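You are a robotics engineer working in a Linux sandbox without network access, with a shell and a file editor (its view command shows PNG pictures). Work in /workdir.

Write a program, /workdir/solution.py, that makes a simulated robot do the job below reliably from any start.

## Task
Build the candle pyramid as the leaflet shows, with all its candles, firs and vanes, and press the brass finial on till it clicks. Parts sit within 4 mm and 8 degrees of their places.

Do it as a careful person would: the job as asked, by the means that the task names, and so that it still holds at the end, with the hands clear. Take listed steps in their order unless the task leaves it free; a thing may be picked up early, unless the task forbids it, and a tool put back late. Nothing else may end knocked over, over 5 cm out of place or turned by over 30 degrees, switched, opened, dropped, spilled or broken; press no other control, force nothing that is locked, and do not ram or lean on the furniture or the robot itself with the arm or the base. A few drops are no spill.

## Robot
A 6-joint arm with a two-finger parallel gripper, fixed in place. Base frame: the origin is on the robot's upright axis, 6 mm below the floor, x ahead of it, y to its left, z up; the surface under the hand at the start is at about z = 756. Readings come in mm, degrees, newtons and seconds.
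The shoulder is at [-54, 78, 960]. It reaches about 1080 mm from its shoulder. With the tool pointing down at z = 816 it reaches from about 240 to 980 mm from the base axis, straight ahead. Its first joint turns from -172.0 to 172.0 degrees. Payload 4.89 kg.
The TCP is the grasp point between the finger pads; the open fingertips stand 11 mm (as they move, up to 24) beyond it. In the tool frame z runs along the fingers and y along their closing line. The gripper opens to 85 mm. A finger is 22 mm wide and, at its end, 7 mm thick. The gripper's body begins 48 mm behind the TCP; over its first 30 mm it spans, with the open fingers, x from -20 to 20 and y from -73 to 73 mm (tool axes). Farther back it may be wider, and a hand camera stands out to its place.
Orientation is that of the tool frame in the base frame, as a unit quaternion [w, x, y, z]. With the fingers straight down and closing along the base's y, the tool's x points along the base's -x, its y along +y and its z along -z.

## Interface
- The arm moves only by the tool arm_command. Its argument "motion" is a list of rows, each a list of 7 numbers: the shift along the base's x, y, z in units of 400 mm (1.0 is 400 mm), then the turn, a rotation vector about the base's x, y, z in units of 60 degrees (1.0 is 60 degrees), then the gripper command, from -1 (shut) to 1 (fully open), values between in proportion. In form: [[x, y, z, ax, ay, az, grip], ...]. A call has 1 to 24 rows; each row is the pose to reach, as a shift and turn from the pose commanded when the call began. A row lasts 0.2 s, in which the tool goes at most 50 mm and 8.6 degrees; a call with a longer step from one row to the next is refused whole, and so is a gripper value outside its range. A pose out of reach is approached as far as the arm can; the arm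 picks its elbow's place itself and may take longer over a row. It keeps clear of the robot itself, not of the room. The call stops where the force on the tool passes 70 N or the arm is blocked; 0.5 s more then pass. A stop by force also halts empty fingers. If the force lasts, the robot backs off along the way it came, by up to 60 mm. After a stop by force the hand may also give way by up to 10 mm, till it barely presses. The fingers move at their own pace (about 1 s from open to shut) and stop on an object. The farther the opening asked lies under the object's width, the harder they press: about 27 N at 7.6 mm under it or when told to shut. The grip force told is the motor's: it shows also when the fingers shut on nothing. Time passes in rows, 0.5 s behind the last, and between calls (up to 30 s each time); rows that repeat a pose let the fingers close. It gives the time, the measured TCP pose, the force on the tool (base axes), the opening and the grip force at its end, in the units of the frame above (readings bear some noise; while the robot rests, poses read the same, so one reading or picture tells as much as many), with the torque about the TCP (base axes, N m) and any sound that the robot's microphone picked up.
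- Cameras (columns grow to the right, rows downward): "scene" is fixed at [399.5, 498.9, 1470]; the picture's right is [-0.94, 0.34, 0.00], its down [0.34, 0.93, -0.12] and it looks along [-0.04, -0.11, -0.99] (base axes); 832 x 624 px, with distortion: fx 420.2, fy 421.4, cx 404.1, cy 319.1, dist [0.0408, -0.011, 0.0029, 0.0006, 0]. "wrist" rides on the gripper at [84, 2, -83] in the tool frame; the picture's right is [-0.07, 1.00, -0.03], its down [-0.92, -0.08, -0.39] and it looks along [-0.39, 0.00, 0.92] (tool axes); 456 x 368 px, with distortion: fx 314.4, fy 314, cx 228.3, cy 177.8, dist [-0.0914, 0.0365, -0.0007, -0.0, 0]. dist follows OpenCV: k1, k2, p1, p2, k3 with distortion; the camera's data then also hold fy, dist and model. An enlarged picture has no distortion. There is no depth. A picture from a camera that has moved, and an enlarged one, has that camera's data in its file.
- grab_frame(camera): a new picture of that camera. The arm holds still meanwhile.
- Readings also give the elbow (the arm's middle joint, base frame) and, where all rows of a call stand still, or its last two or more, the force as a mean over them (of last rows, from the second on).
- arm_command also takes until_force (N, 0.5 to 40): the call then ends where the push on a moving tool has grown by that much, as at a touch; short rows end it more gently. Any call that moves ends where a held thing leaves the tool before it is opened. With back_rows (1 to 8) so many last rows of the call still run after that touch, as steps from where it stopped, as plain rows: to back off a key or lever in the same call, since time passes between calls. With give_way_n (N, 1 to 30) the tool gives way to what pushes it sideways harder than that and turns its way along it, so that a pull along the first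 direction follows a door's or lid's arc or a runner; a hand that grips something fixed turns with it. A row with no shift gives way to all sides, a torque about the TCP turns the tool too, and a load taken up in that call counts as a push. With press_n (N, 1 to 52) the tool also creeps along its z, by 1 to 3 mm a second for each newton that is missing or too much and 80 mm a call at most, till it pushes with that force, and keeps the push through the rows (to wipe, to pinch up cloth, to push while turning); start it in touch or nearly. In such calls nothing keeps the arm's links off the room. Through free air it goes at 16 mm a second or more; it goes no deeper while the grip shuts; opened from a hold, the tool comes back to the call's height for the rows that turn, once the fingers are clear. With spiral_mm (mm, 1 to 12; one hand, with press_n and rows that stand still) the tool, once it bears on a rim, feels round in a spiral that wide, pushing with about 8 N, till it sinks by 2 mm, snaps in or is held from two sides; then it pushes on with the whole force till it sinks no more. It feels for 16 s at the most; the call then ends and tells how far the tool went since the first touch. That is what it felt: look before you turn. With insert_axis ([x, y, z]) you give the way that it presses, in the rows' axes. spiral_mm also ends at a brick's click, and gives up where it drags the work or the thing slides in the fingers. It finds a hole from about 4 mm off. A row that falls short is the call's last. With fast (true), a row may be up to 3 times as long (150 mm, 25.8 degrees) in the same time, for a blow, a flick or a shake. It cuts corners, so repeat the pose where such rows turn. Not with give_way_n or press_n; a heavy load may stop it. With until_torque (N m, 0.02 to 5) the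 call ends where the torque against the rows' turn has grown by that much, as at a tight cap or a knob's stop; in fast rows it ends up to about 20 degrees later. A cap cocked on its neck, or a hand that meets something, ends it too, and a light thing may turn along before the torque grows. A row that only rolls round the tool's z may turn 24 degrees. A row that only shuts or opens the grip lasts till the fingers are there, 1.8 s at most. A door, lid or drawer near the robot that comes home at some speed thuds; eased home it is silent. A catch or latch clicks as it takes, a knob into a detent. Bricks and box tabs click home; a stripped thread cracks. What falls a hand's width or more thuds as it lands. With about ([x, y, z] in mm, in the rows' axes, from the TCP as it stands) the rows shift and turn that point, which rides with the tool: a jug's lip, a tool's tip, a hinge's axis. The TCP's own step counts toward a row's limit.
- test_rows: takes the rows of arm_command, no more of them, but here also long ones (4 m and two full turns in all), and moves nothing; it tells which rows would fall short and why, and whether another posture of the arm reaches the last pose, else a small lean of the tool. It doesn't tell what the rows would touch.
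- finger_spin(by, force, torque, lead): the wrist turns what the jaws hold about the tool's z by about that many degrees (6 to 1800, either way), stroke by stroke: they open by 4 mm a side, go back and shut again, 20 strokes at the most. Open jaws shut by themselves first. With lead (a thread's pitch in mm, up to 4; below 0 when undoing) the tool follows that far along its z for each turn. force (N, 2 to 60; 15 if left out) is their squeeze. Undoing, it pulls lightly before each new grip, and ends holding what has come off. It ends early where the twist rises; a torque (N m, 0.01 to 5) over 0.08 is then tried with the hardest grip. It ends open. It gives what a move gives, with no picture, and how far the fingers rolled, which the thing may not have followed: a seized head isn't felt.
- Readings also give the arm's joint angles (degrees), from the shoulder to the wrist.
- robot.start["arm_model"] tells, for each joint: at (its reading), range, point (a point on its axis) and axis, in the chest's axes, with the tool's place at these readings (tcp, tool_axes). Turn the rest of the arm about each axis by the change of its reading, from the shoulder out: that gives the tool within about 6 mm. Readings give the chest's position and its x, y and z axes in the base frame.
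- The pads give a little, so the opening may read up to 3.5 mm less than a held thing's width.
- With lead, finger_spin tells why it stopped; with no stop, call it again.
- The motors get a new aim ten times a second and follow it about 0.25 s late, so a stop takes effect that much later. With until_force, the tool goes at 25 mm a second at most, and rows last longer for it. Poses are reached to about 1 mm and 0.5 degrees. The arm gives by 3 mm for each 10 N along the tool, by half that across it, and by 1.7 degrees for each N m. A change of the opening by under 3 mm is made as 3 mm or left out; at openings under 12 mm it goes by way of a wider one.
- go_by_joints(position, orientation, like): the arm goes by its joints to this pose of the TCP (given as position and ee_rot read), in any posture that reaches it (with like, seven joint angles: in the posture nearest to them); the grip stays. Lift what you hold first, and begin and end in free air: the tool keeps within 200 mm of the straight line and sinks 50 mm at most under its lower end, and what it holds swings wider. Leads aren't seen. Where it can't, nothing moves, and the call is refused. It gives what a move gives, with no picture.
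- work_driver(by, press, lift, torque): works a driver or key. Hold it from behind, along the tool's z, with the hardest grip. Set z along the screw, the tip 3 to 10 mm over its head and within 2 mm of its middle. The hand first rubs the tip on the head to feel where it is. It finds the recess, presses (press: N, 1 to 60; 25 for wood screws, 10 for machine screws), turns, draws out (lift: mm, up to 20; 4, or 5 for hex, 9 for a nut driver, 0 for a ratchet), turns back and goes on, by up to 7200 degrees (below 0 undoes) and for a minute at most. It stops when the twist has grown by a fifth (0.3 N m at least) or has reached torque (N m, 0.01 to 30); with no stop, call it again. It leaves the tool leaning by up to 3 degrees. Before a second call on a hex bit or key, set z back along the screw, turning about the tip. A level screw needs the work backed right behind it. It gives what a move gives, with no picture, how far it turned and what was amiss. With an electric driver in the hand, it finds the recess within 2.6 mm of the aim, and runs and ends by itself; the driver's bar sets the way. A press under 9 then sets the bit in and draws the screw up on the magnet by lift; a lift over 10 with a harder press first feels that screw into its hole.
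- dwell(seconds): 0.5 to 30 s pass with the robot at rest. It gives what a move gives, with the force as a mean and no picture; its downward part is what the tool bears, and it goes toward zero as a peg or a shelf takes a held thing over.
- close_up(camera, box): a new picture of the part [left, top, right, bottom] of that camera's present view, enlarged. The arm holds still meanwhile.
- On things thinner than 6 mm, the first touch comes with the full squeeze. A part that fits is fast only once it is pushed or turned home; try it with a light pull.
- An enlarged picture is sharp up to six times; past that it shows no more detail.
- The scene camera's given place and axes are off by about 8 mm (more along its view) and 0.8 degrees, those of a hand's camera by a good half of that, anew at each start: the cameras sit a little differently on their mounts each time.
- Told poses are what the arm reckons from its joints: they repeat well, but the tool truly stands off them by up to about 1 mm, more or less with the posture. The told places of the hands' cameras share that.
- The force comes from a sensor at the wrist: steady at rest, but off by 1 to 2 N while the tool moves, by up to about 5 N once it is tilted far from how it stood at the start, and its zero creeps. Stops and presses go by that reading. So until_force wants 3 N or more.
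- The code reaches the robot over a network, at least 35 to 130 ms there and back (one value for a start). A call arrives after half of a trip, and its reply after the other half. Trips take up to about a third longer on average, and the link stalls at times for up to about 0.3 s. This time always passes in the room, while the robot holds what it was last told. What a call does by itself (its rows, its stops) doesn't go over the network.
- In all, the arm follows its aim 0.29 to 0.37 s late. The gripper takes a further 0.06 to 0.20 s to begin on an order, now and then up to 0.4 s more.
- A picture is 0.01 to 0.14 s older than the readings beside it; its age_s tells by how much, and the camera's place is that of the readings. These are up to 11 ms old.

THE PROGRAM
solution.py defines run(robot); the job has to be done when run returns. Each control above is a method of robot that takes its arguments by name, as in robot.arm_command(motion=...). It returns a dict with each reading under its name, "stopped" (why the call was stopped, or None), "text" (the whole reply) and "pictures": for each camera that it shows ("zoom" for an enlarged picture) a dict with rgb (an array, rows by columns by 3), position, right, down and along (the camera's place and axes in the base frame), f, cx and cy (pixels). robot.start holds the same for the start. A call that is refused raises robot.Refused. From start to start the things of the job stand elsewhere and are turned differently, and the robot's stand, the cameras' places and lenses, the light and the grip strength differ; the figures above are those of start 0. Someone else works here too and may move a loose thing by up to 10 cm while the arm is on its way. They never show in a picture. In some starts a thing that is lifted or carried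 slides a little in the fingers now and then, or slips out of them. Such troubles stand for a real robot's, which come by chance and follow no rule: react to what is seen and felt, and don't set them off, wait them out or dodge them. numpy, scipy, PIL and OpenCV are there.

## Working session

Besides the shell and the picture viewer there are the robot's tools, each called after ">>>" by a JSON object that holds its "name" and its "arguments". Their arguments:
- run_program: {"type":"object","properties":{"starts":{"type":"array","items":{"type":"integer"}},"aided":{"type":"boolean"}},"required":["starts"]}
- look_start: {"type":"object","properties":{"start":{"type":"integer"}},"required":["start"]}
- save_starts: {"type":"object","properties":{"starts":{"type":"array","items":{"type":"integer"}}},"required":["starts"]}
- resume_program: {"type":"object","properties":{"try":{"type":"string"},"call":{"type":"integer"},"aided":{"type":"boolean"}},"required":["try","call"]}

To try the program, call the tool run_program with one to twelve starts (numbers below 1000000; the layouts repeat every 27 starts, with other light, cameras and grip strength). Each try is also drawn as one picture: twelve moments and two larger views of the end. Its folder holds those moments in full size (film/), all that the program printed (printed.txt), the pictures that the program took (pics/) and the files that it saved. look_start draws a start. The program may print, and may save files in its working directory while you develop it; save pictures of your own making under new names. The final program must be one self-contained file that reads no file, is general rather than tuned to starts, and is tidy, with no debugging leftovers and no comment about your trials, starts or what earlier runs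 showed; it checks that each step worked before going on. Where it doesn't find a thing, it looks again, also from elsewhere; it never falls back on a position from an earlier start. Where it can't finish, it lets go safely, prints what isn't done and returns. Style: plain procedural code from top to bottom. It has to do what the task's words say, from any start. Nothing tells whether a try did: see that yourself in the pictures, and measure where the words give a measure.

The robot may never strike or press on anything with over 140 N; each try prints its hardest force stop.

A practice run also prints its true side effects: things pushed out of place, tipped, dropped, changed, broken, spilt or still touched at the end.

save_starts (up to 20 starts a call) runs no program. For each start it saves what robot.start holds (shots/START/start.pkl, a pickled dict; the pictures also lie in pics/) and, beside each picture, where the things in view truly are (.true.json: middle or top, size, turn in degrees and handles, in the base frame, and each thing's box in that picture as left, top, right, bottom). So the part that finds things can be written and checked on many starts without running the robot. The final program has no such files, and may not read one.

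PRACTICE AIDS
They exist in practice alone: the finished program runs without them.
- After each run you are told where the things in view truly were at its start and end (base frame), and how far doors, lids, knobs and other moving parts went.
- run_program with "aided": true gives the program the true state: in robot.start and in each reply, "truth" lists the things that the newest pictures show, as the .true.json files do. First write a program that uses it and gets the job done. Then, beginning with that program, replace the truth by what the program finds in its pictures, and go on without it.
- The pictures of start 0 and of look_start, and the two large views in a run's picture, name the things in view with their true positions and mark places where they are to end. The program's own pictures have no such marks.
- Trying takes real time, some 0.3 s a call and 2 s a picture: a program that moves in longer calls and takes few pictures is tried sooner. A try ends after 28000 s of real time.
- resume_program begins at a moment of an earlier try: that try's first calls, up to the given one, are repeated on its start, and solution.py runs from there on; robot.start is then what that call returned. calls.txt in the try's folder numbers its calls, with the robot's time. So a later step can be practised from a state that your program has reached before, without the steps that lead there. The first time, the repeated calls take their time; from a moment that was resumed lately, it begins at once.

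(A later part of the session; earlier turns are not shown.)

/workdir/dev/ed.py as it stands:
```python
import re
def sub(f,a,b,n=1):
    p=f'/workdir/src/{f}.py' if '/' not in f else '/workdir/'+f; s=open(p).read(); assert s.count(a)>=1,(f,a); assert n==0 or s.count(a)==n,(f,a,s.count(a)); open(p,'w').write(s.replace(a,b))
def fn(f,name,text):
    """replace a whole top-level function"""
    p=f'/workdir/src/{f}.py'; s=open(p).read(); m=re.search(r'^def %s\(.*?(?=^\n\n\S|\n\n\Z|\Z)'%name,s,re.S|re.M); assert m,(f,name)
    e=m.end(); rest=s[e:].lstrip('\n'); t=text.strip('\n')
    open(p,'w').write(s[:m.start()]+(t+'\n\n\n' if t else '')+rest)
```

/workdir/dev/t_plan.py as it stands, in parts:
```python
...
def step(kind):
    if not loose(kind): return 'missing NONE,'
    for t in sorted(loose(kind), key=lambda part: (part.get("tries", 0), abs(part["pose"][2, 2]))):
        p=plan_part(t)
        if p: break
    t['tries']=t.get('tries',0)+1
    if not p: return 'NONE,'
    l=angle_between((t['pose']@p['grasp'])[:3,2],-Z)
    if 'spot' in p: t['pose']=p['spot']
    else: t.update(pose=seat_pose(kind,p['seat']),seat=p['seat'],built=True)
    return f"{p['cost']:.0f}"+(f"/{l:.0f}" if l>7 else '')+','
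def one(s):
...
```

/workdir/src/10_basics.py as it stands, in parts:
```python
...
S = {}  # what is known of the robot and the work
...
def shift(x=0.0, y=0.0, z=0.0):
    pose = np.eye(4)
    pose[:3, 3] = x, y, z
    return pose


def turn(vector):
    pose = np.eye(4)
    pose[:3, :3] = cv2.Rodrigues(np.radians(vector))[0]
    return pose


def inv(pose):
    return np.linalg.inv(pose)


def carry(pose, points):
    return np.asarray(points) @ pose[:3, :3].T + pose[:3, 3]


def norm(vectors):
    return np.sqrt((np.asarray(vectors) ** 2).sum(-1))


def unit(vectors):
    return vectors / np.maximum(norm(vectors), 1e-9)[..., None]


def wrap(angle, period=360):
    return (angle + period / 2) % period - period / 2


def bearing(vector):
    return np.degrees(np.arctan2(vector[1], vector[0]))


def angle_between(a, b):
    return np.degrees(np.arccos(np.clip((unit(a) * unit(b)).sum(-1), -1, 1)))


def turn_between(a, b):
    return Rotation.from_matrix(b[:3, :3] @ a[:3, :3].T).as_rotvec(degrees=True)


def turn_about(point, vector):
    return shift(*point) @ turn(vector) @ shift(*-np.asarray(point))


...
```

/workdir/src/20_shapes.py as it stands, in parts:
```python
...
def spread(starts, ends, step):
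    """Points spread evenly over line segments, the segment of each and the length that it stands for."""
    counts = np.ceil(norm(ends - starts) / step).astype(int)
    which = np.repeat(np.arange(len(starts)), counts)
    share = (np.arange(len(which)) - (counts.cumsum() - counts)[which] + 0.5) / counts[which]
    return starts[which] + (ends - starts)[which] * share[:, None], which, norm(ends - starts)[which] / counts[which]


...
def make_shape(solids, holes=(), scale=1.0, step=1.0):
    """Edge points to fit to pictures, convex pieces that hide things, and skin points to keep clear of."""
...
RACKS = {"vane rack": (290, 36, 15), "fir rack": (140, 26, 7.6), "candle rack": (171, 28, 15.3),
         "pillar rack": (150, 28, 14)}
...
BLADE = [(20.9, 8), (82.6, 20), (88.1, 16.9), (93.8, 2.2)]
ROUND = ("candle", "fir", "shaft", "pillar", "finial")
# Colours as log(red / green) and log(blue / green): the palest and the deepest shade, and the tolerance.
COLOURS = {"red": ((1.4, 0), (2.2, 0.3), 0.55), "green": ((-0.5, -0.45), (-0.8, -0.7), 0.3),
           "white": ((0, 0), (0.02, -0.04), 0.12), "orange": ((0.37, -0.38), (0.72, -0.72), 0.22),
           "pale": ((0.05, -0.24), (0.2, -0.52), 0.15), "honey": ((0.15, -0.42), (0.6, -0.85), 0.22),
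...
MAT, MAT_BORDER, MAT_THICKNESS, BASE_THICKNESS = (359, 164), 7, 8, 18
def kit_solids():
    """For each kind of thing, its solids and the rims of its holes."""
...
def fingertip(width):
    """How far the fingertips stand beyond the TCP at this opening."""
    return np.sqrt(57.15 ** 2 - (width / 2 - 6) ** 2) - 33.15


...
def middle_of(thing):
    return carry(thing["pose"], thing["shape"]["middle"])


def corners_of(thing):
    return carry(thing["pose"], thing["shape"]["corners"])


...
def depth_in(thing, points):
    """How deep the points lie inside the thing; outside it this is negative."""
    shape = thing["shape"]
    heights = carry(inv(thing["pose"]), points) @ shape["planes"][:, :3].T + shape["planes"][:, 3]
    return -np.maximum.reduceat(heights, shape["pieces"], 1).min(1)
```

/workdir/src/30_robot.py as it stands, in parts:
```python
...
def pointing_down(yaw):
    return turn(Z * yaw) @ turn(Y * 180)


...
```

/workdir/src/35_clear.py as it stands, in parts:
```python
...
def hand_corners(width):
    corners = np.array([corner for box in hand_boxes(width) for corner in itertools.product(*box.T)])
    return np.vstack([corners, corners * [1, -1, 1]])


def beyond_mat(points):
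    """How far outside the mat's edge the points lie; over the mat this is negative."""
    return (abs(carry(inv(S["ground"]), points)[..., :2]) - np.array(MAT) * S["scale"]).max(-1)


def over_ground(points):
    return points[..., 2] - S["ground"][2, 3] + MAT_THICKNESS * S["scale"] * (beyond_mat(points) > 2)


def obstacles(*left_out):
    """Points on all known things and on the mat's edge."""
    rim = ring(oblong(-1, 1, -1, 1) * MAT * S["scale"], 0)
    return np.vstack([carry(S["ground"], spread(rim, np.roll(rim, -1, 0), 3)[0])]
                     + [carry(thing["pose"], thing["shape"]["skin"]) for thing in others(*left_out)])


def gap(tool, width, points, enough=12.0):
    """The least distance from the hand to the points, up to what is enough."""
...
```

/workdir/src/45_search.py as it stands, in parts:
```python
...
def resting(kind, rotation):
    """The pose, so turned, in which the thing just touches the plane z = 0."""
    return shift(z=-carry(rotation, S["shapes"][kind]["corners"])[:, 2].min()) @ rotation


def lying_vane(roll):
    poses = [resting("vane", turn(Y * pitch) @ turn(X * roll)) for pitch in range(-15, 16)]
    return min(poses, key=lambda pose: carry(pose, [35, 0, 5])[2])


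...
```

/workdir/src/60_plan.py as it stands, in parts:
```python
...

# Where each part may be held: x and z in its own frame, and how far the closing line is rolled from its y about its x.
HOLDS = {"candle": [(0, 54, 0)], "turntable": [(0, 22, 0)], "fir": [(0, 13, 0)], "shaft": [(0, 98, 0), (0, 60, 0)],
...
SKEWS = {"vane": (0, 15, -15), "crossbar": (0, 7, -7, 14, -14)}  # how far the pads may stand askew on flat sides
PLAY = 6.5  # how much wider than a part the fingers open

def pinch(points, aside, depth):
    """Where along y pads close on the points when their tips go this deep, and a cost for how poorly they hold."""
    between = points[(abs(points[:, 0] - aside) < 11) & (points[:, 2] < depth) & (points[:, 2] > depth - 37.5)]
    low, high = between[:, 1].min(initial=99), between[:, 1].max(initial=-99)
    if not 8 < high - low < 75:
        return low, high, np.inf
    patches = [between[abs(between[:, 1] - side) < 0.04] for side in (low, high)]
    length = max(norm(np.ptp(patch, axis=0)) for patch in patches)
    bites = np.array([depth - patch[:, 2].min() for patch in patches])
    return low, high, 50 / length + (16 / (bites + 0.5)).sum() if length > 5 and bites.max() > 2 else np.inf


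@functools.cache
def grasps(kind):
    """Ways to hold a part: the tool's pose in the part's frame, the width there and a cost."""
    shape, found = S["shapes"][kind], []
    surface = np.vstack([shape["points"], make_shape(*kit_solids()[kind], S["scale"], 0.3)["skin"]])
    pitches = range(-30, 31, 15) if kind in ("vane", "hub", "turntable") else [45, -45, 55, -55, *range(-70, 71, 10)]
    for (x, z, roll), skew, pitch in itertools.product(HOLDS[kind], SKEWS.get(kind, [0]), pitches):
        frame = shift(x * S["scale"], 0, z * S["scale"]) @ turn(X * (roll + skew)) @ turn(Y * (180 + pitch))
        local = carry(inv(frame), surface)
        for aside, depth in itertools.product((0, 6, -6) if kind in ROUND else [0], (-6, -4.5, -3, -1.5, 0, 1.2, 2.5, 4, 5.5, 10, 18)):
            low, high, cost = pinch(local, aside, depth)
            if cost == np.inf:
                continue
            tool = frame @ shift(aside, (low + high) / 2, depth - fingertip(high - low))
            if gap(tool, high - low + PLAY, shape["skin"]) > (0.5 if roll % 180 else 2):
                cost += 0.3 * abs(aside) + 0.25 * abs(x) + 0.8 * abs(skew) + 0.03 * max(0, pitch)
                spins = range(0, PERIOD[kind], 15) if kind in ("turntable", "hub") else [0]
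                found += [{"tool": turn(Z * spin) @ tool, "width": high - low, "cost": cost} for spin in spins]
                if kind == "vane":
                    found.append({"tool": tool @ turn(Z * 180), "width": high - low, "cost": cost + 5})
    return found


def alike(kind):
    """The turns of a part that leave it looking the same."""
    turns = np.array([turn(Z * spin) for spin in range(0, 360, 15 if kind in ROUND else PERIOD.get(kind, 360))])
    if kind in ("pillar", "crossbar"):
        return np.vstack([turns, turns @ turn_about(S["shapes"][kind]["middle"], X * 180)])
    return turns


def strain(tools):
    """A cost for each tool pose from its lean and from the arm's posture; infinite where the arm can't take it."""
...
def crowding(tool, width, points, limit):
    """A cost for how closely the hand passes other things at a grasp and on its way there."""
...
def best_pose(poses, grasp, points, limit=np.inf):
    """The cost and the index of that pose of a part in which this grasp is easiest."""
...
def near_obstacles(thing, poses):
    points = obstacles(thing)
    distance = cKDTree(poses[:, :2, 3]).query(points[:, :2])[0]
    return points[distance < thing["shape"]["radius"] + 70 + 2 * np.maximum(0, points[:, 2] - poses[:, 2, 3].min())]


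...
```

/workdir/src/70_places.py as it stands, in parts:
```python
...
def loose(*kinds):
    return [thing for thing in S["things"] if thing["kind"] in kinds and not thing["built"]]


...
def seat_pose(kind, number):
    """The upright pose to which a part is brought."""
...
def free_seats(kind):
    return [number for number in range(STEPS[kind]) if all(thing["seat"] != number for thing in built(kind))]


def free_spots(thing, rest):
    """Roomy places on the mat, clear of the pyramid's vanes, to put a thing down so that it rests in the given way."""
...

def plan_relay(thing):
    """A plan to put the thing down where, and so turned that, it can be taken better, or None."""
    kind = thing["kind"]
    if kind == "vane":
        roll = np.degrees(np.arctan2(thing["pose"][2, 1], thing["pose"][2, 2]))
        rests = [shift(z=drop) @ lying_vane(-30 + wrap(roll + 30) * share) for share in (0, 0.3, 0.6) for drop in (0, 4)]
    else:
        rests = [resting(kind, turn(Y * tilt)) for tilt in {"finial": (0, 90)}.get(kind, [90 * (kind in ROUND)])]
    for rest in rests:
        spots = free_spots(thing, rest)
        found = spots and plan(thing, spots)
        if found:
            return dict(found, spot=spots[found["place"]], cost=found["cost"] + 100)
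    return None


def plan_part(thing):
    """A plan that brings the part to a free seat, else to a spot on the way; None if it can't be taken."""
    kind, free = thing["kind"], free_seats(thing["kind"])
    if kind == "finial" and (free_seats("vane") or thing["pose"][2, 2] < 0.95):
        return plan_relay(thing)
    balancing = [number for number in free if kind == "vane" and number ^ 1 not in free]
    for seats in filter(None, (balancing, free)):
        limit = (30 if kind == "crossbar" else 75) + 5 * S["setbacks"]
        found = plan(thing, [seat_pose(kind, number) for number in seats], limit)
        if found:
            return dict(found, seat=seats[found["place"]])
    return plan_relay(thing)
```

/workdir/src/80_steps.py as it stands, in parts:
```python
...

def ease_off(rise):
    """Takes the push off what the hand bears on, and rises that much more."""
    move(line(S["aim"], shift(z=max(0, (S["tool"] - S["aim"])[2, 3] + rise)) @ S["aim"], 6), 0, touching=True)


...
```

```bash
cd /workdir && export OMP_NUM_THREADS=1 && python3 - <<'E'
exec(open('dev/ed.py').read())
s=open('src/60_plan.py').read()
a=s.index('# Where each part may be held'); b=s.index('SKEWS =')
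s=s[:a]+'''# Where each part may be held: x and z in its own frame, how far the closing line is rolled from its y about its x,
# and how far it is then swung about its z.
HOLDS = {"candle": [(0, 54, 0, 0)], "turntable": [(0, 22, 0, swing) for swing in range(0, 120, 15)],
         "fir": [(0, 13, 0, 0)], "shaft": [(0, 98, 0, 0), (0, 60, 0, 0)], "pillar": [(0, 85, 0, 0), (0, 107, 0, 0)],
         "crossbar": [(x, 6, 0, 0) for x in (0, 25, -25, 50, -50, 70, -70)],
         "hub": [(0, 8, 0, swing) for swing in range(0, 60, 15)],
         "vane": [(6.5, 5, 0, 0), (6.5, 5, 180, 0), (16, 5, 90, 0), (16, 5, 270, 0), (0, -7, 180, 90)],
         "finial": [(0, 15, 0, 0), (0, 15, 90, 0)]}
'''+s[b:]
open('src/60_plan.py','w').write(s)
sub('60_plan','if not 8 < high - low < 75:','if not 5 < high - low < 75:')
sub('60_plan','if length > 5 and bites.max() > 2','if length > 1.8 and bites.max() > 1.2')
fn('60_plan','grasps','''
def grasps(kind):
    """Ways to hold a part: the tool's pose in the part's frame and the width there, as it is taken and once the pads
    have set it square, and a cost."""
    shape, found = S["shapes"][kind], []
    surface = np.vstack([shape["points"], make_shape(*kit_solids()[kind], S["scale"], 0.3)["skin"]])
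    for (x, z, roll, swing), skew, pitch in itertools.product(HOLDS[kind], SKEWS.get(kind, [0]), PITCHES):
        if kind not in ROUND and z > 0 and abs(pitch) > (45 if kind == "crossbar" else 30):
            continue
        frame, square = (shift(x * S["scale"], 0, z * S["scale"]) @ turn(Z * swing) @ turn(X * (roll + extra))
                         @ turn(Y * (180 + pitch)) for extra in (skew, 0))
        local = carry(inv(frame), surface)
        for aside, depth in itertools.product((0, 6, -6) if kind in ROUND or z < 0 else [0], DEPTHS):
            low, high, cost = pinch(local, aside, depth)
            if cost == np.inf:
                continue
            taken = held = {"tool": frame @ shift(aside, (low + high) / 2, depth - fingertip(high - low)), "width": high - low}
            if skew:
                low, high, _ = pinch(carry(inv(square), surface), aside, max(depth, -3))
                held = {"tool": square @ shift(aside, (low + high) / 2, depth - fingertip(high - low)), "width": high - low}
            if gap(taken["tool"], taken["width"] + PLAY, shape["skin"]) > (0.5 if roll else 2):
                cost += 0.3 * abs(aside) + 0.25 * abs(x) + 0.8 * abs(skew) + 0.03 * max(0, pitch)
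                for flip in (0, 180) if kind == "vane" else [0]:
                    found.append({"taken": dict(taken, tool=taken["tool"] @ turn(Z * flip)), "cost": cost + flip / 36,
                                  "held": dict(held, tool=held["tool"] @ turn(Z * flip))})
    return found
''')
sub('60_plan','PLAY = 6.5','''PITCHES = [45, -45, 55, -55, *range(-70, 71, 10)]  # how the hand may lean about the closing line
DEPTHS = (-6, -4.5, -3, -1.5, 0, 1.2, 2.5, 4, 5.5, 10, 18)  # how far the fingertips may go past the hold
PLAY = 6.5''')
fn('60_plan','plan','''
def plan(thing, start, places, limit=np.inf, any_will_do=False):
    """The cheapest way to take the thing in the start pose and bring it to one of the places, or None."""
    if not len(places):
        return None
    turns = alike(thing["kind"])
    starts, ends = start @ turns, np.vstack([place @ turns for place in places])
    here, there, best = near_obstacles(thing, starts), near_obstacles(thing, ends), None
    options = [(strain(starts @ grasp["taken"]["tool"]).min(), grasp) for grasp in grasps(thing["kind"]) if grasp["cost"] < limit]
    options = [(grasp["cost"] + strain(ends @ grasp["held"]["tool"]).min(), first, grasp)
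               for first, grasp in options if first + grasp["cost"] < limit]
    for least, _, grasp in sorted(options, key=lambda option: option[0] + option[1]):
        taking, first = best_pose(starts, grasp["taken"], here, limit - least) if least < limit else (np.inf, None)
        if first is not None:
            putting, last = best_pose(ends, grasp["held"], there, limit - grasp["cost"] - taking)
            if last is not None:
                best = {"taken": turns[first] @ grasp["taken"]["tool"], "held": turns[first] @ grasp["held"]["tool"],
                        "widths": (grasp["held"]["width"], grasp["taken"]["width"]), "place": last // len(turns),
                        "cost": grasp["cost"] + taking + putting}
                limit = 0 if any_will_do else best["cost"] - 1
    return best
''')
fn('70_places','plan_relay','''
def plan_to_spot(thing, spots):
    """A plan to put the thing down on one of the spots, if need be from a little above it; or None."""
    for rise in (0, 4, 9):
        found = plan(thing, thing["pose"], [shift(z=rise) @ spot for spot in spots])
        if found:
            return dict(found, spot=shift(z=rise) @ spots[found["place"]])
    return None


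def plan_relay(thing, goals, limit):
    """A plan to lay the thing where it can be taken anew and brought to one of the goals at that cost; or None."""
    kind = thing["kind"]
    rest = lying_vane(VANE_ROLL) if kind == "vane" else resting(kind, turn(Y * LYING.get(kind, 0)))
    return plan_to_spot(thing, [spot for spot in free_spots(thing, rest) if plan(thing, spot, goals, limit - 4, True)])


def plan_roll(vane):
    """A plan to roll a vane that lies on its side or its back part of the way over; or None."""
    off = wrap(np.degrees(np.arctan2(vane["pose"][2, 1], vane["pose"][2, 2])) - VANE_ROLL + 20) - 20
    for share in (0.2, 0.4) if abs(off) > 25 else ():
        found = plan_to_spot(vane, free_spots(vane, lying_vane(VANE_ROLL + off * share)))
        if found:
            return found
    return None
''')
fn('70_places','plan_part','''
def plan_part(thing):
    """A plan that brings the part to a free seat, else to a spot on the way; None if it can't be taken.

    The finial is first stood up on the mat, since the hand can't lean over the vanes.
    """
    kind, free = thing["kind"], free_seats(thing["kind"])
    balancing = [number for number in free if kind == "vane" and number ^ 1 not in free]
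    easy, hard = (30, 45) if kind == "crossbar" else (50, 140)
    found = plan(thing, thing["pose"], [seat_pose(kind, number) for number in balancing], easy)
    if found:
        return dict(found, seat=balancing[found["place"]])
    standing_up = kind == "finial" and (free_seats("vane") or thing["pose"][2, 2] < 0.95)
    goals = free_spots(thing, np.eye(4)) if standing_up else [seat_pose(kind, number) for number in free]
    for limit in (easy + 3 * S["setbacks"], hard):
        found = plan(thing, thing["pose"], goals, limit)
        if found:
            return dict(found, spot=goals[found["place"]]) if standing_up else dict(found, seat=free[found["place"]])
        found = plan_relay(thing, goals, limit) if limit == hard or not thing.get("laid") else None
        if found:
            return found
    return plan_roll(thing) if kind == "vane" else None
''')
sub('20_shapes','''ROUND = ("candle", "fir", "shaft", "pillar", "finial")
''','''ROUND = ("candle", "fir", "shaft", "pillar", "finial")
LYING = dict.fromkeys(ROUND, 90) | {"fir": 103}  # how far a round part is tipped when it lies
VANE_ROLL = -30  # how a loose vane comes to rest about its length
''')
open('src/72_push.py','w').write('''# ---------------------------------------------------------------- making room by pushing

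def ease(pose, kind, points):
    """How well a part in this pose lies for taking: the room round its best hold, less for being far off."""
    holds = carry(pose, [(x * S["scale"], 0, z * S["scale"]) for x, z, _, _ in HOLDS[kind] if z > 0])
    room = norm((points[points[:, 2] > holds[:, 2].min() - 4, None] - holds)[..., :2]).min(0, initial=38)
    return (room - 0.3 * np.maximum(0, norm((holds - S["shoulder"])[:, :2]) - EASY_REACH)).max()


def pushed(thing, point, way, length):
    """The poses that a thing goes through, every 5 mm, while a fingertip pushes that point of it along the ground."""
    pose, middle, poses = thing["pose"], middle_of(thing), []
    footprint = norm((carry(pose, thing["shape"]["skin"]) - middle)[:, :2]).mean()
    for _ in range(0, length, 5):
        lever = np.cross(Z, point - middle)
        step = shift(*way * 5) @ turn_about(point, Z * np.degrees(5 * lever @ way / (footprint ** 2 + lever @ lever)))
        pose, middle, point = step @ pose, carry(step, middle), carry(step, point)
        poses.append(pose)
    return poses


def pushes(mover, part):
    """Pushes on the mover, which is the part or a rack beside it, with what each gains for taking the part."""
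    outline = corners_of(mover)[ConvexHull(corners_of(mover)[:, :2]).vertices] * [1, 1, 0]
    points, sides, _ = spread(outline, np.roll(outline, -1, 0), 15)
    in_way, fixed = near_obstacles(mover, mover["pose"][None]), obstacles(mover, part)
    fixed = fixed[norm(fixed - middle_of(part)) < part["shape"]["radius"] + 110]

    def worth(pose):
        if mover is part:
            return ease(pose, part["kind"], fixed)
        return ease(part["pose"], part["kind"], carry(pose, mover["shape"]["skin"])) - 0.5 * at_first

    at_first = 0 if mover is part else ease(part["pose"], part["kind"], carry(mover["pose"], mover["shape"]["skin"])) - 12
    now, off_mat = worth(mover["pose"]) + 0.5 * at_first, max(0, beyond_mat(middle_of(mover)) + 15)
    for point, way in zip(points, np.cross(Z, unit(np.roll(outline, -1, 0) - outline))[sides]):
        for count, pose in enumerate(pushed(mover, point, way, 70 if mover["kind"] == "crossbar" else 25), 1):
            if (depth_in(dict(mover, pose=pose), in_way).max(initial=0) > 2.5
                    or beyond_mat(carry(pose, mover["shape"]["middle"])) > off_mat
                    or norm(turn_between(mover["pose"], pose)) > (35 if mover is part else 12)):
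                break
            yield {"gain": worth(pose) - now - 0.3 * count, "mover": mover, "point": point, "way": way,
                   "length": 5 * count + 3, "result": pose}


def pushing_pose(push):
    """The pose of the shut hand, 3 mm short of the thing, from which it can make this push; or None."""
    mover, point, way = push["mover"], push["point"], push["way"]
    own = carry(mover["pose"], np.vstack([mover["shape"]["skin"], mover["shape"]["points"]]))
    points, outward = near_obstacles(mover, mover["pose"][None]), unit((point - S["shoulder"]) * [1, 1, 0])
    for height, lean, spin in itertools.product((2 - MAT_THICKNESS * S["scale"], 2, 9), range(0, 45, 8), (0, 180, 90, 270)):
        tool = turn(np.cross(outward, Z) * lean) @ pointing_down(bearing(way) + spin) @ shift(z=-fingertip(0))
        tool = shift(*point[:2], S["ground"][2, 3] + height - carry(tool, hand_corners(round(PLAY)))[:, 2].min()) @ tool
        if strain(np.array([shift(*-way * 8) @ tool]))[0] < np.inf:
            start = next((shift(*-way * back) @ tool for back in range(8, 45) if gap(shift(*-way * back) @ tool, 0, own) > 2.5), tool)
            path = np.array([shift(*way * done) @ start for done in np.linspace(0, push["length"], 5)])
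            bites = 0 < gap(start, 0, own - 2.5 * Z) < min(gap(start, 0, own) + 1.7, 5.5)
            if bites and strain(path).max() < np.inf and all(crowding(pose, 0, points, 20) < 20 for pose in path):
                return start
    return None


def plan_push(part):
    """A push on the part or on a rack that hems it in, after which the part lies better for taking; or None."""
    racks = [rack for rack in loose(*RACKS) if not rack.get("pushes") and depth_in(rack, corners_of(part)).max() > -20]
    itself = [part] * (part.get("pushes", 0) < 4 and (part["kind"] not in ROUND or abs(part["pose"][2, 2]) < 0.9))
    for movers in (racks, itself) if part["kind"] in ROUND else (itself, racks):
        options = [push for mover in movers for push in pushes(mover, part) if push["gain"] > 2]
        for push in sorted(options, key=lambda option: -option["gain"]):
            start = pushing_pose(push)
            if start is not None:
                return dict(push, start=start)
    return None


''')
sub('72_push','''pushing

def ease''','''pushing

EASY_REACH = 880  # how far from the shoulder the hand can still point any way


def ease''')
sub('dev/t_plan.py','''    if not p: return 'NONE,'
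    l=angle_between((t['pose']@p['grasp'])[:3,2],-Z)
    if 'spot' in p: t['pose']=p['spot']''','''    q=(not p or p['cost']>50 and kind not in ROUND) and plan_push(t)
    if q:
        m=q['mover']; m['pushes']=m.get('pushes',0)+1; m['pose']=q['result']; return f"({p and round(p['cost'])})PUSH[{m['kind'][:4]} g{q['gain']:.0f} l{q['length']} /{angle_between(q['start'][:3,2],-Z):.0f}],"
    if not p: return 'NONE,'
    l=angle_between((t['pose']@p['taken'])[:3,2],-Z)
    if 'spot' in p: t['pose']=p['spot']; t['pose']=shift(z=-over_ground(corners_of(t)).min())@t['pose']; t['laid']=True''')
sub('dev/t_plan.py','''return f"{p['cost']:.0f}"+''','''return 'r'*('spot' in p)+f"{p['cost']:.0f}"+''')
E
time python3 dev/t_plan.py 111 116 117 119 126 127 128 129 132 133 134 131 | sed 's/ can:[0-9,\/]*//; s/ hub:[0-9,\/]*//; s/ tur:[0-9,\/]*//'
```

```text
Still running in the background as job /tmp/bash_jobs.1000/e8ce754265bf (pid 5447).
```

```bash
cd /workdir; ls /tmp/bash_jobs.1000/e8ce754265bf; cat /tmp/bash_jobs.1000/e8ce754265bf/stdout | head -100; cat /tmp/bash_jobs.1000/e8ce754265bf/stderr | tail; ps aux | grep t_plan | head; wc -l src/*.py
```

```text
pid
stderr
stdout
waiter
agent     5600  0.0  0.0   4320  2644 ?        S    12:12   0:00 grep t_plan
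  146 src/10_basics.py
  187 src/20_shapes.py
  116 src/30_robot.py
  105 src/35_clear.py
  151 src/40_fit.py
  183 src/45_search.py
  119 src/50_survey.py
  131 src/60_plan.py
  120 src/70_places.py
   78 src/72_push.py
  148 src/75_look.py
  297 src/80_steps.py
 1781 total
```

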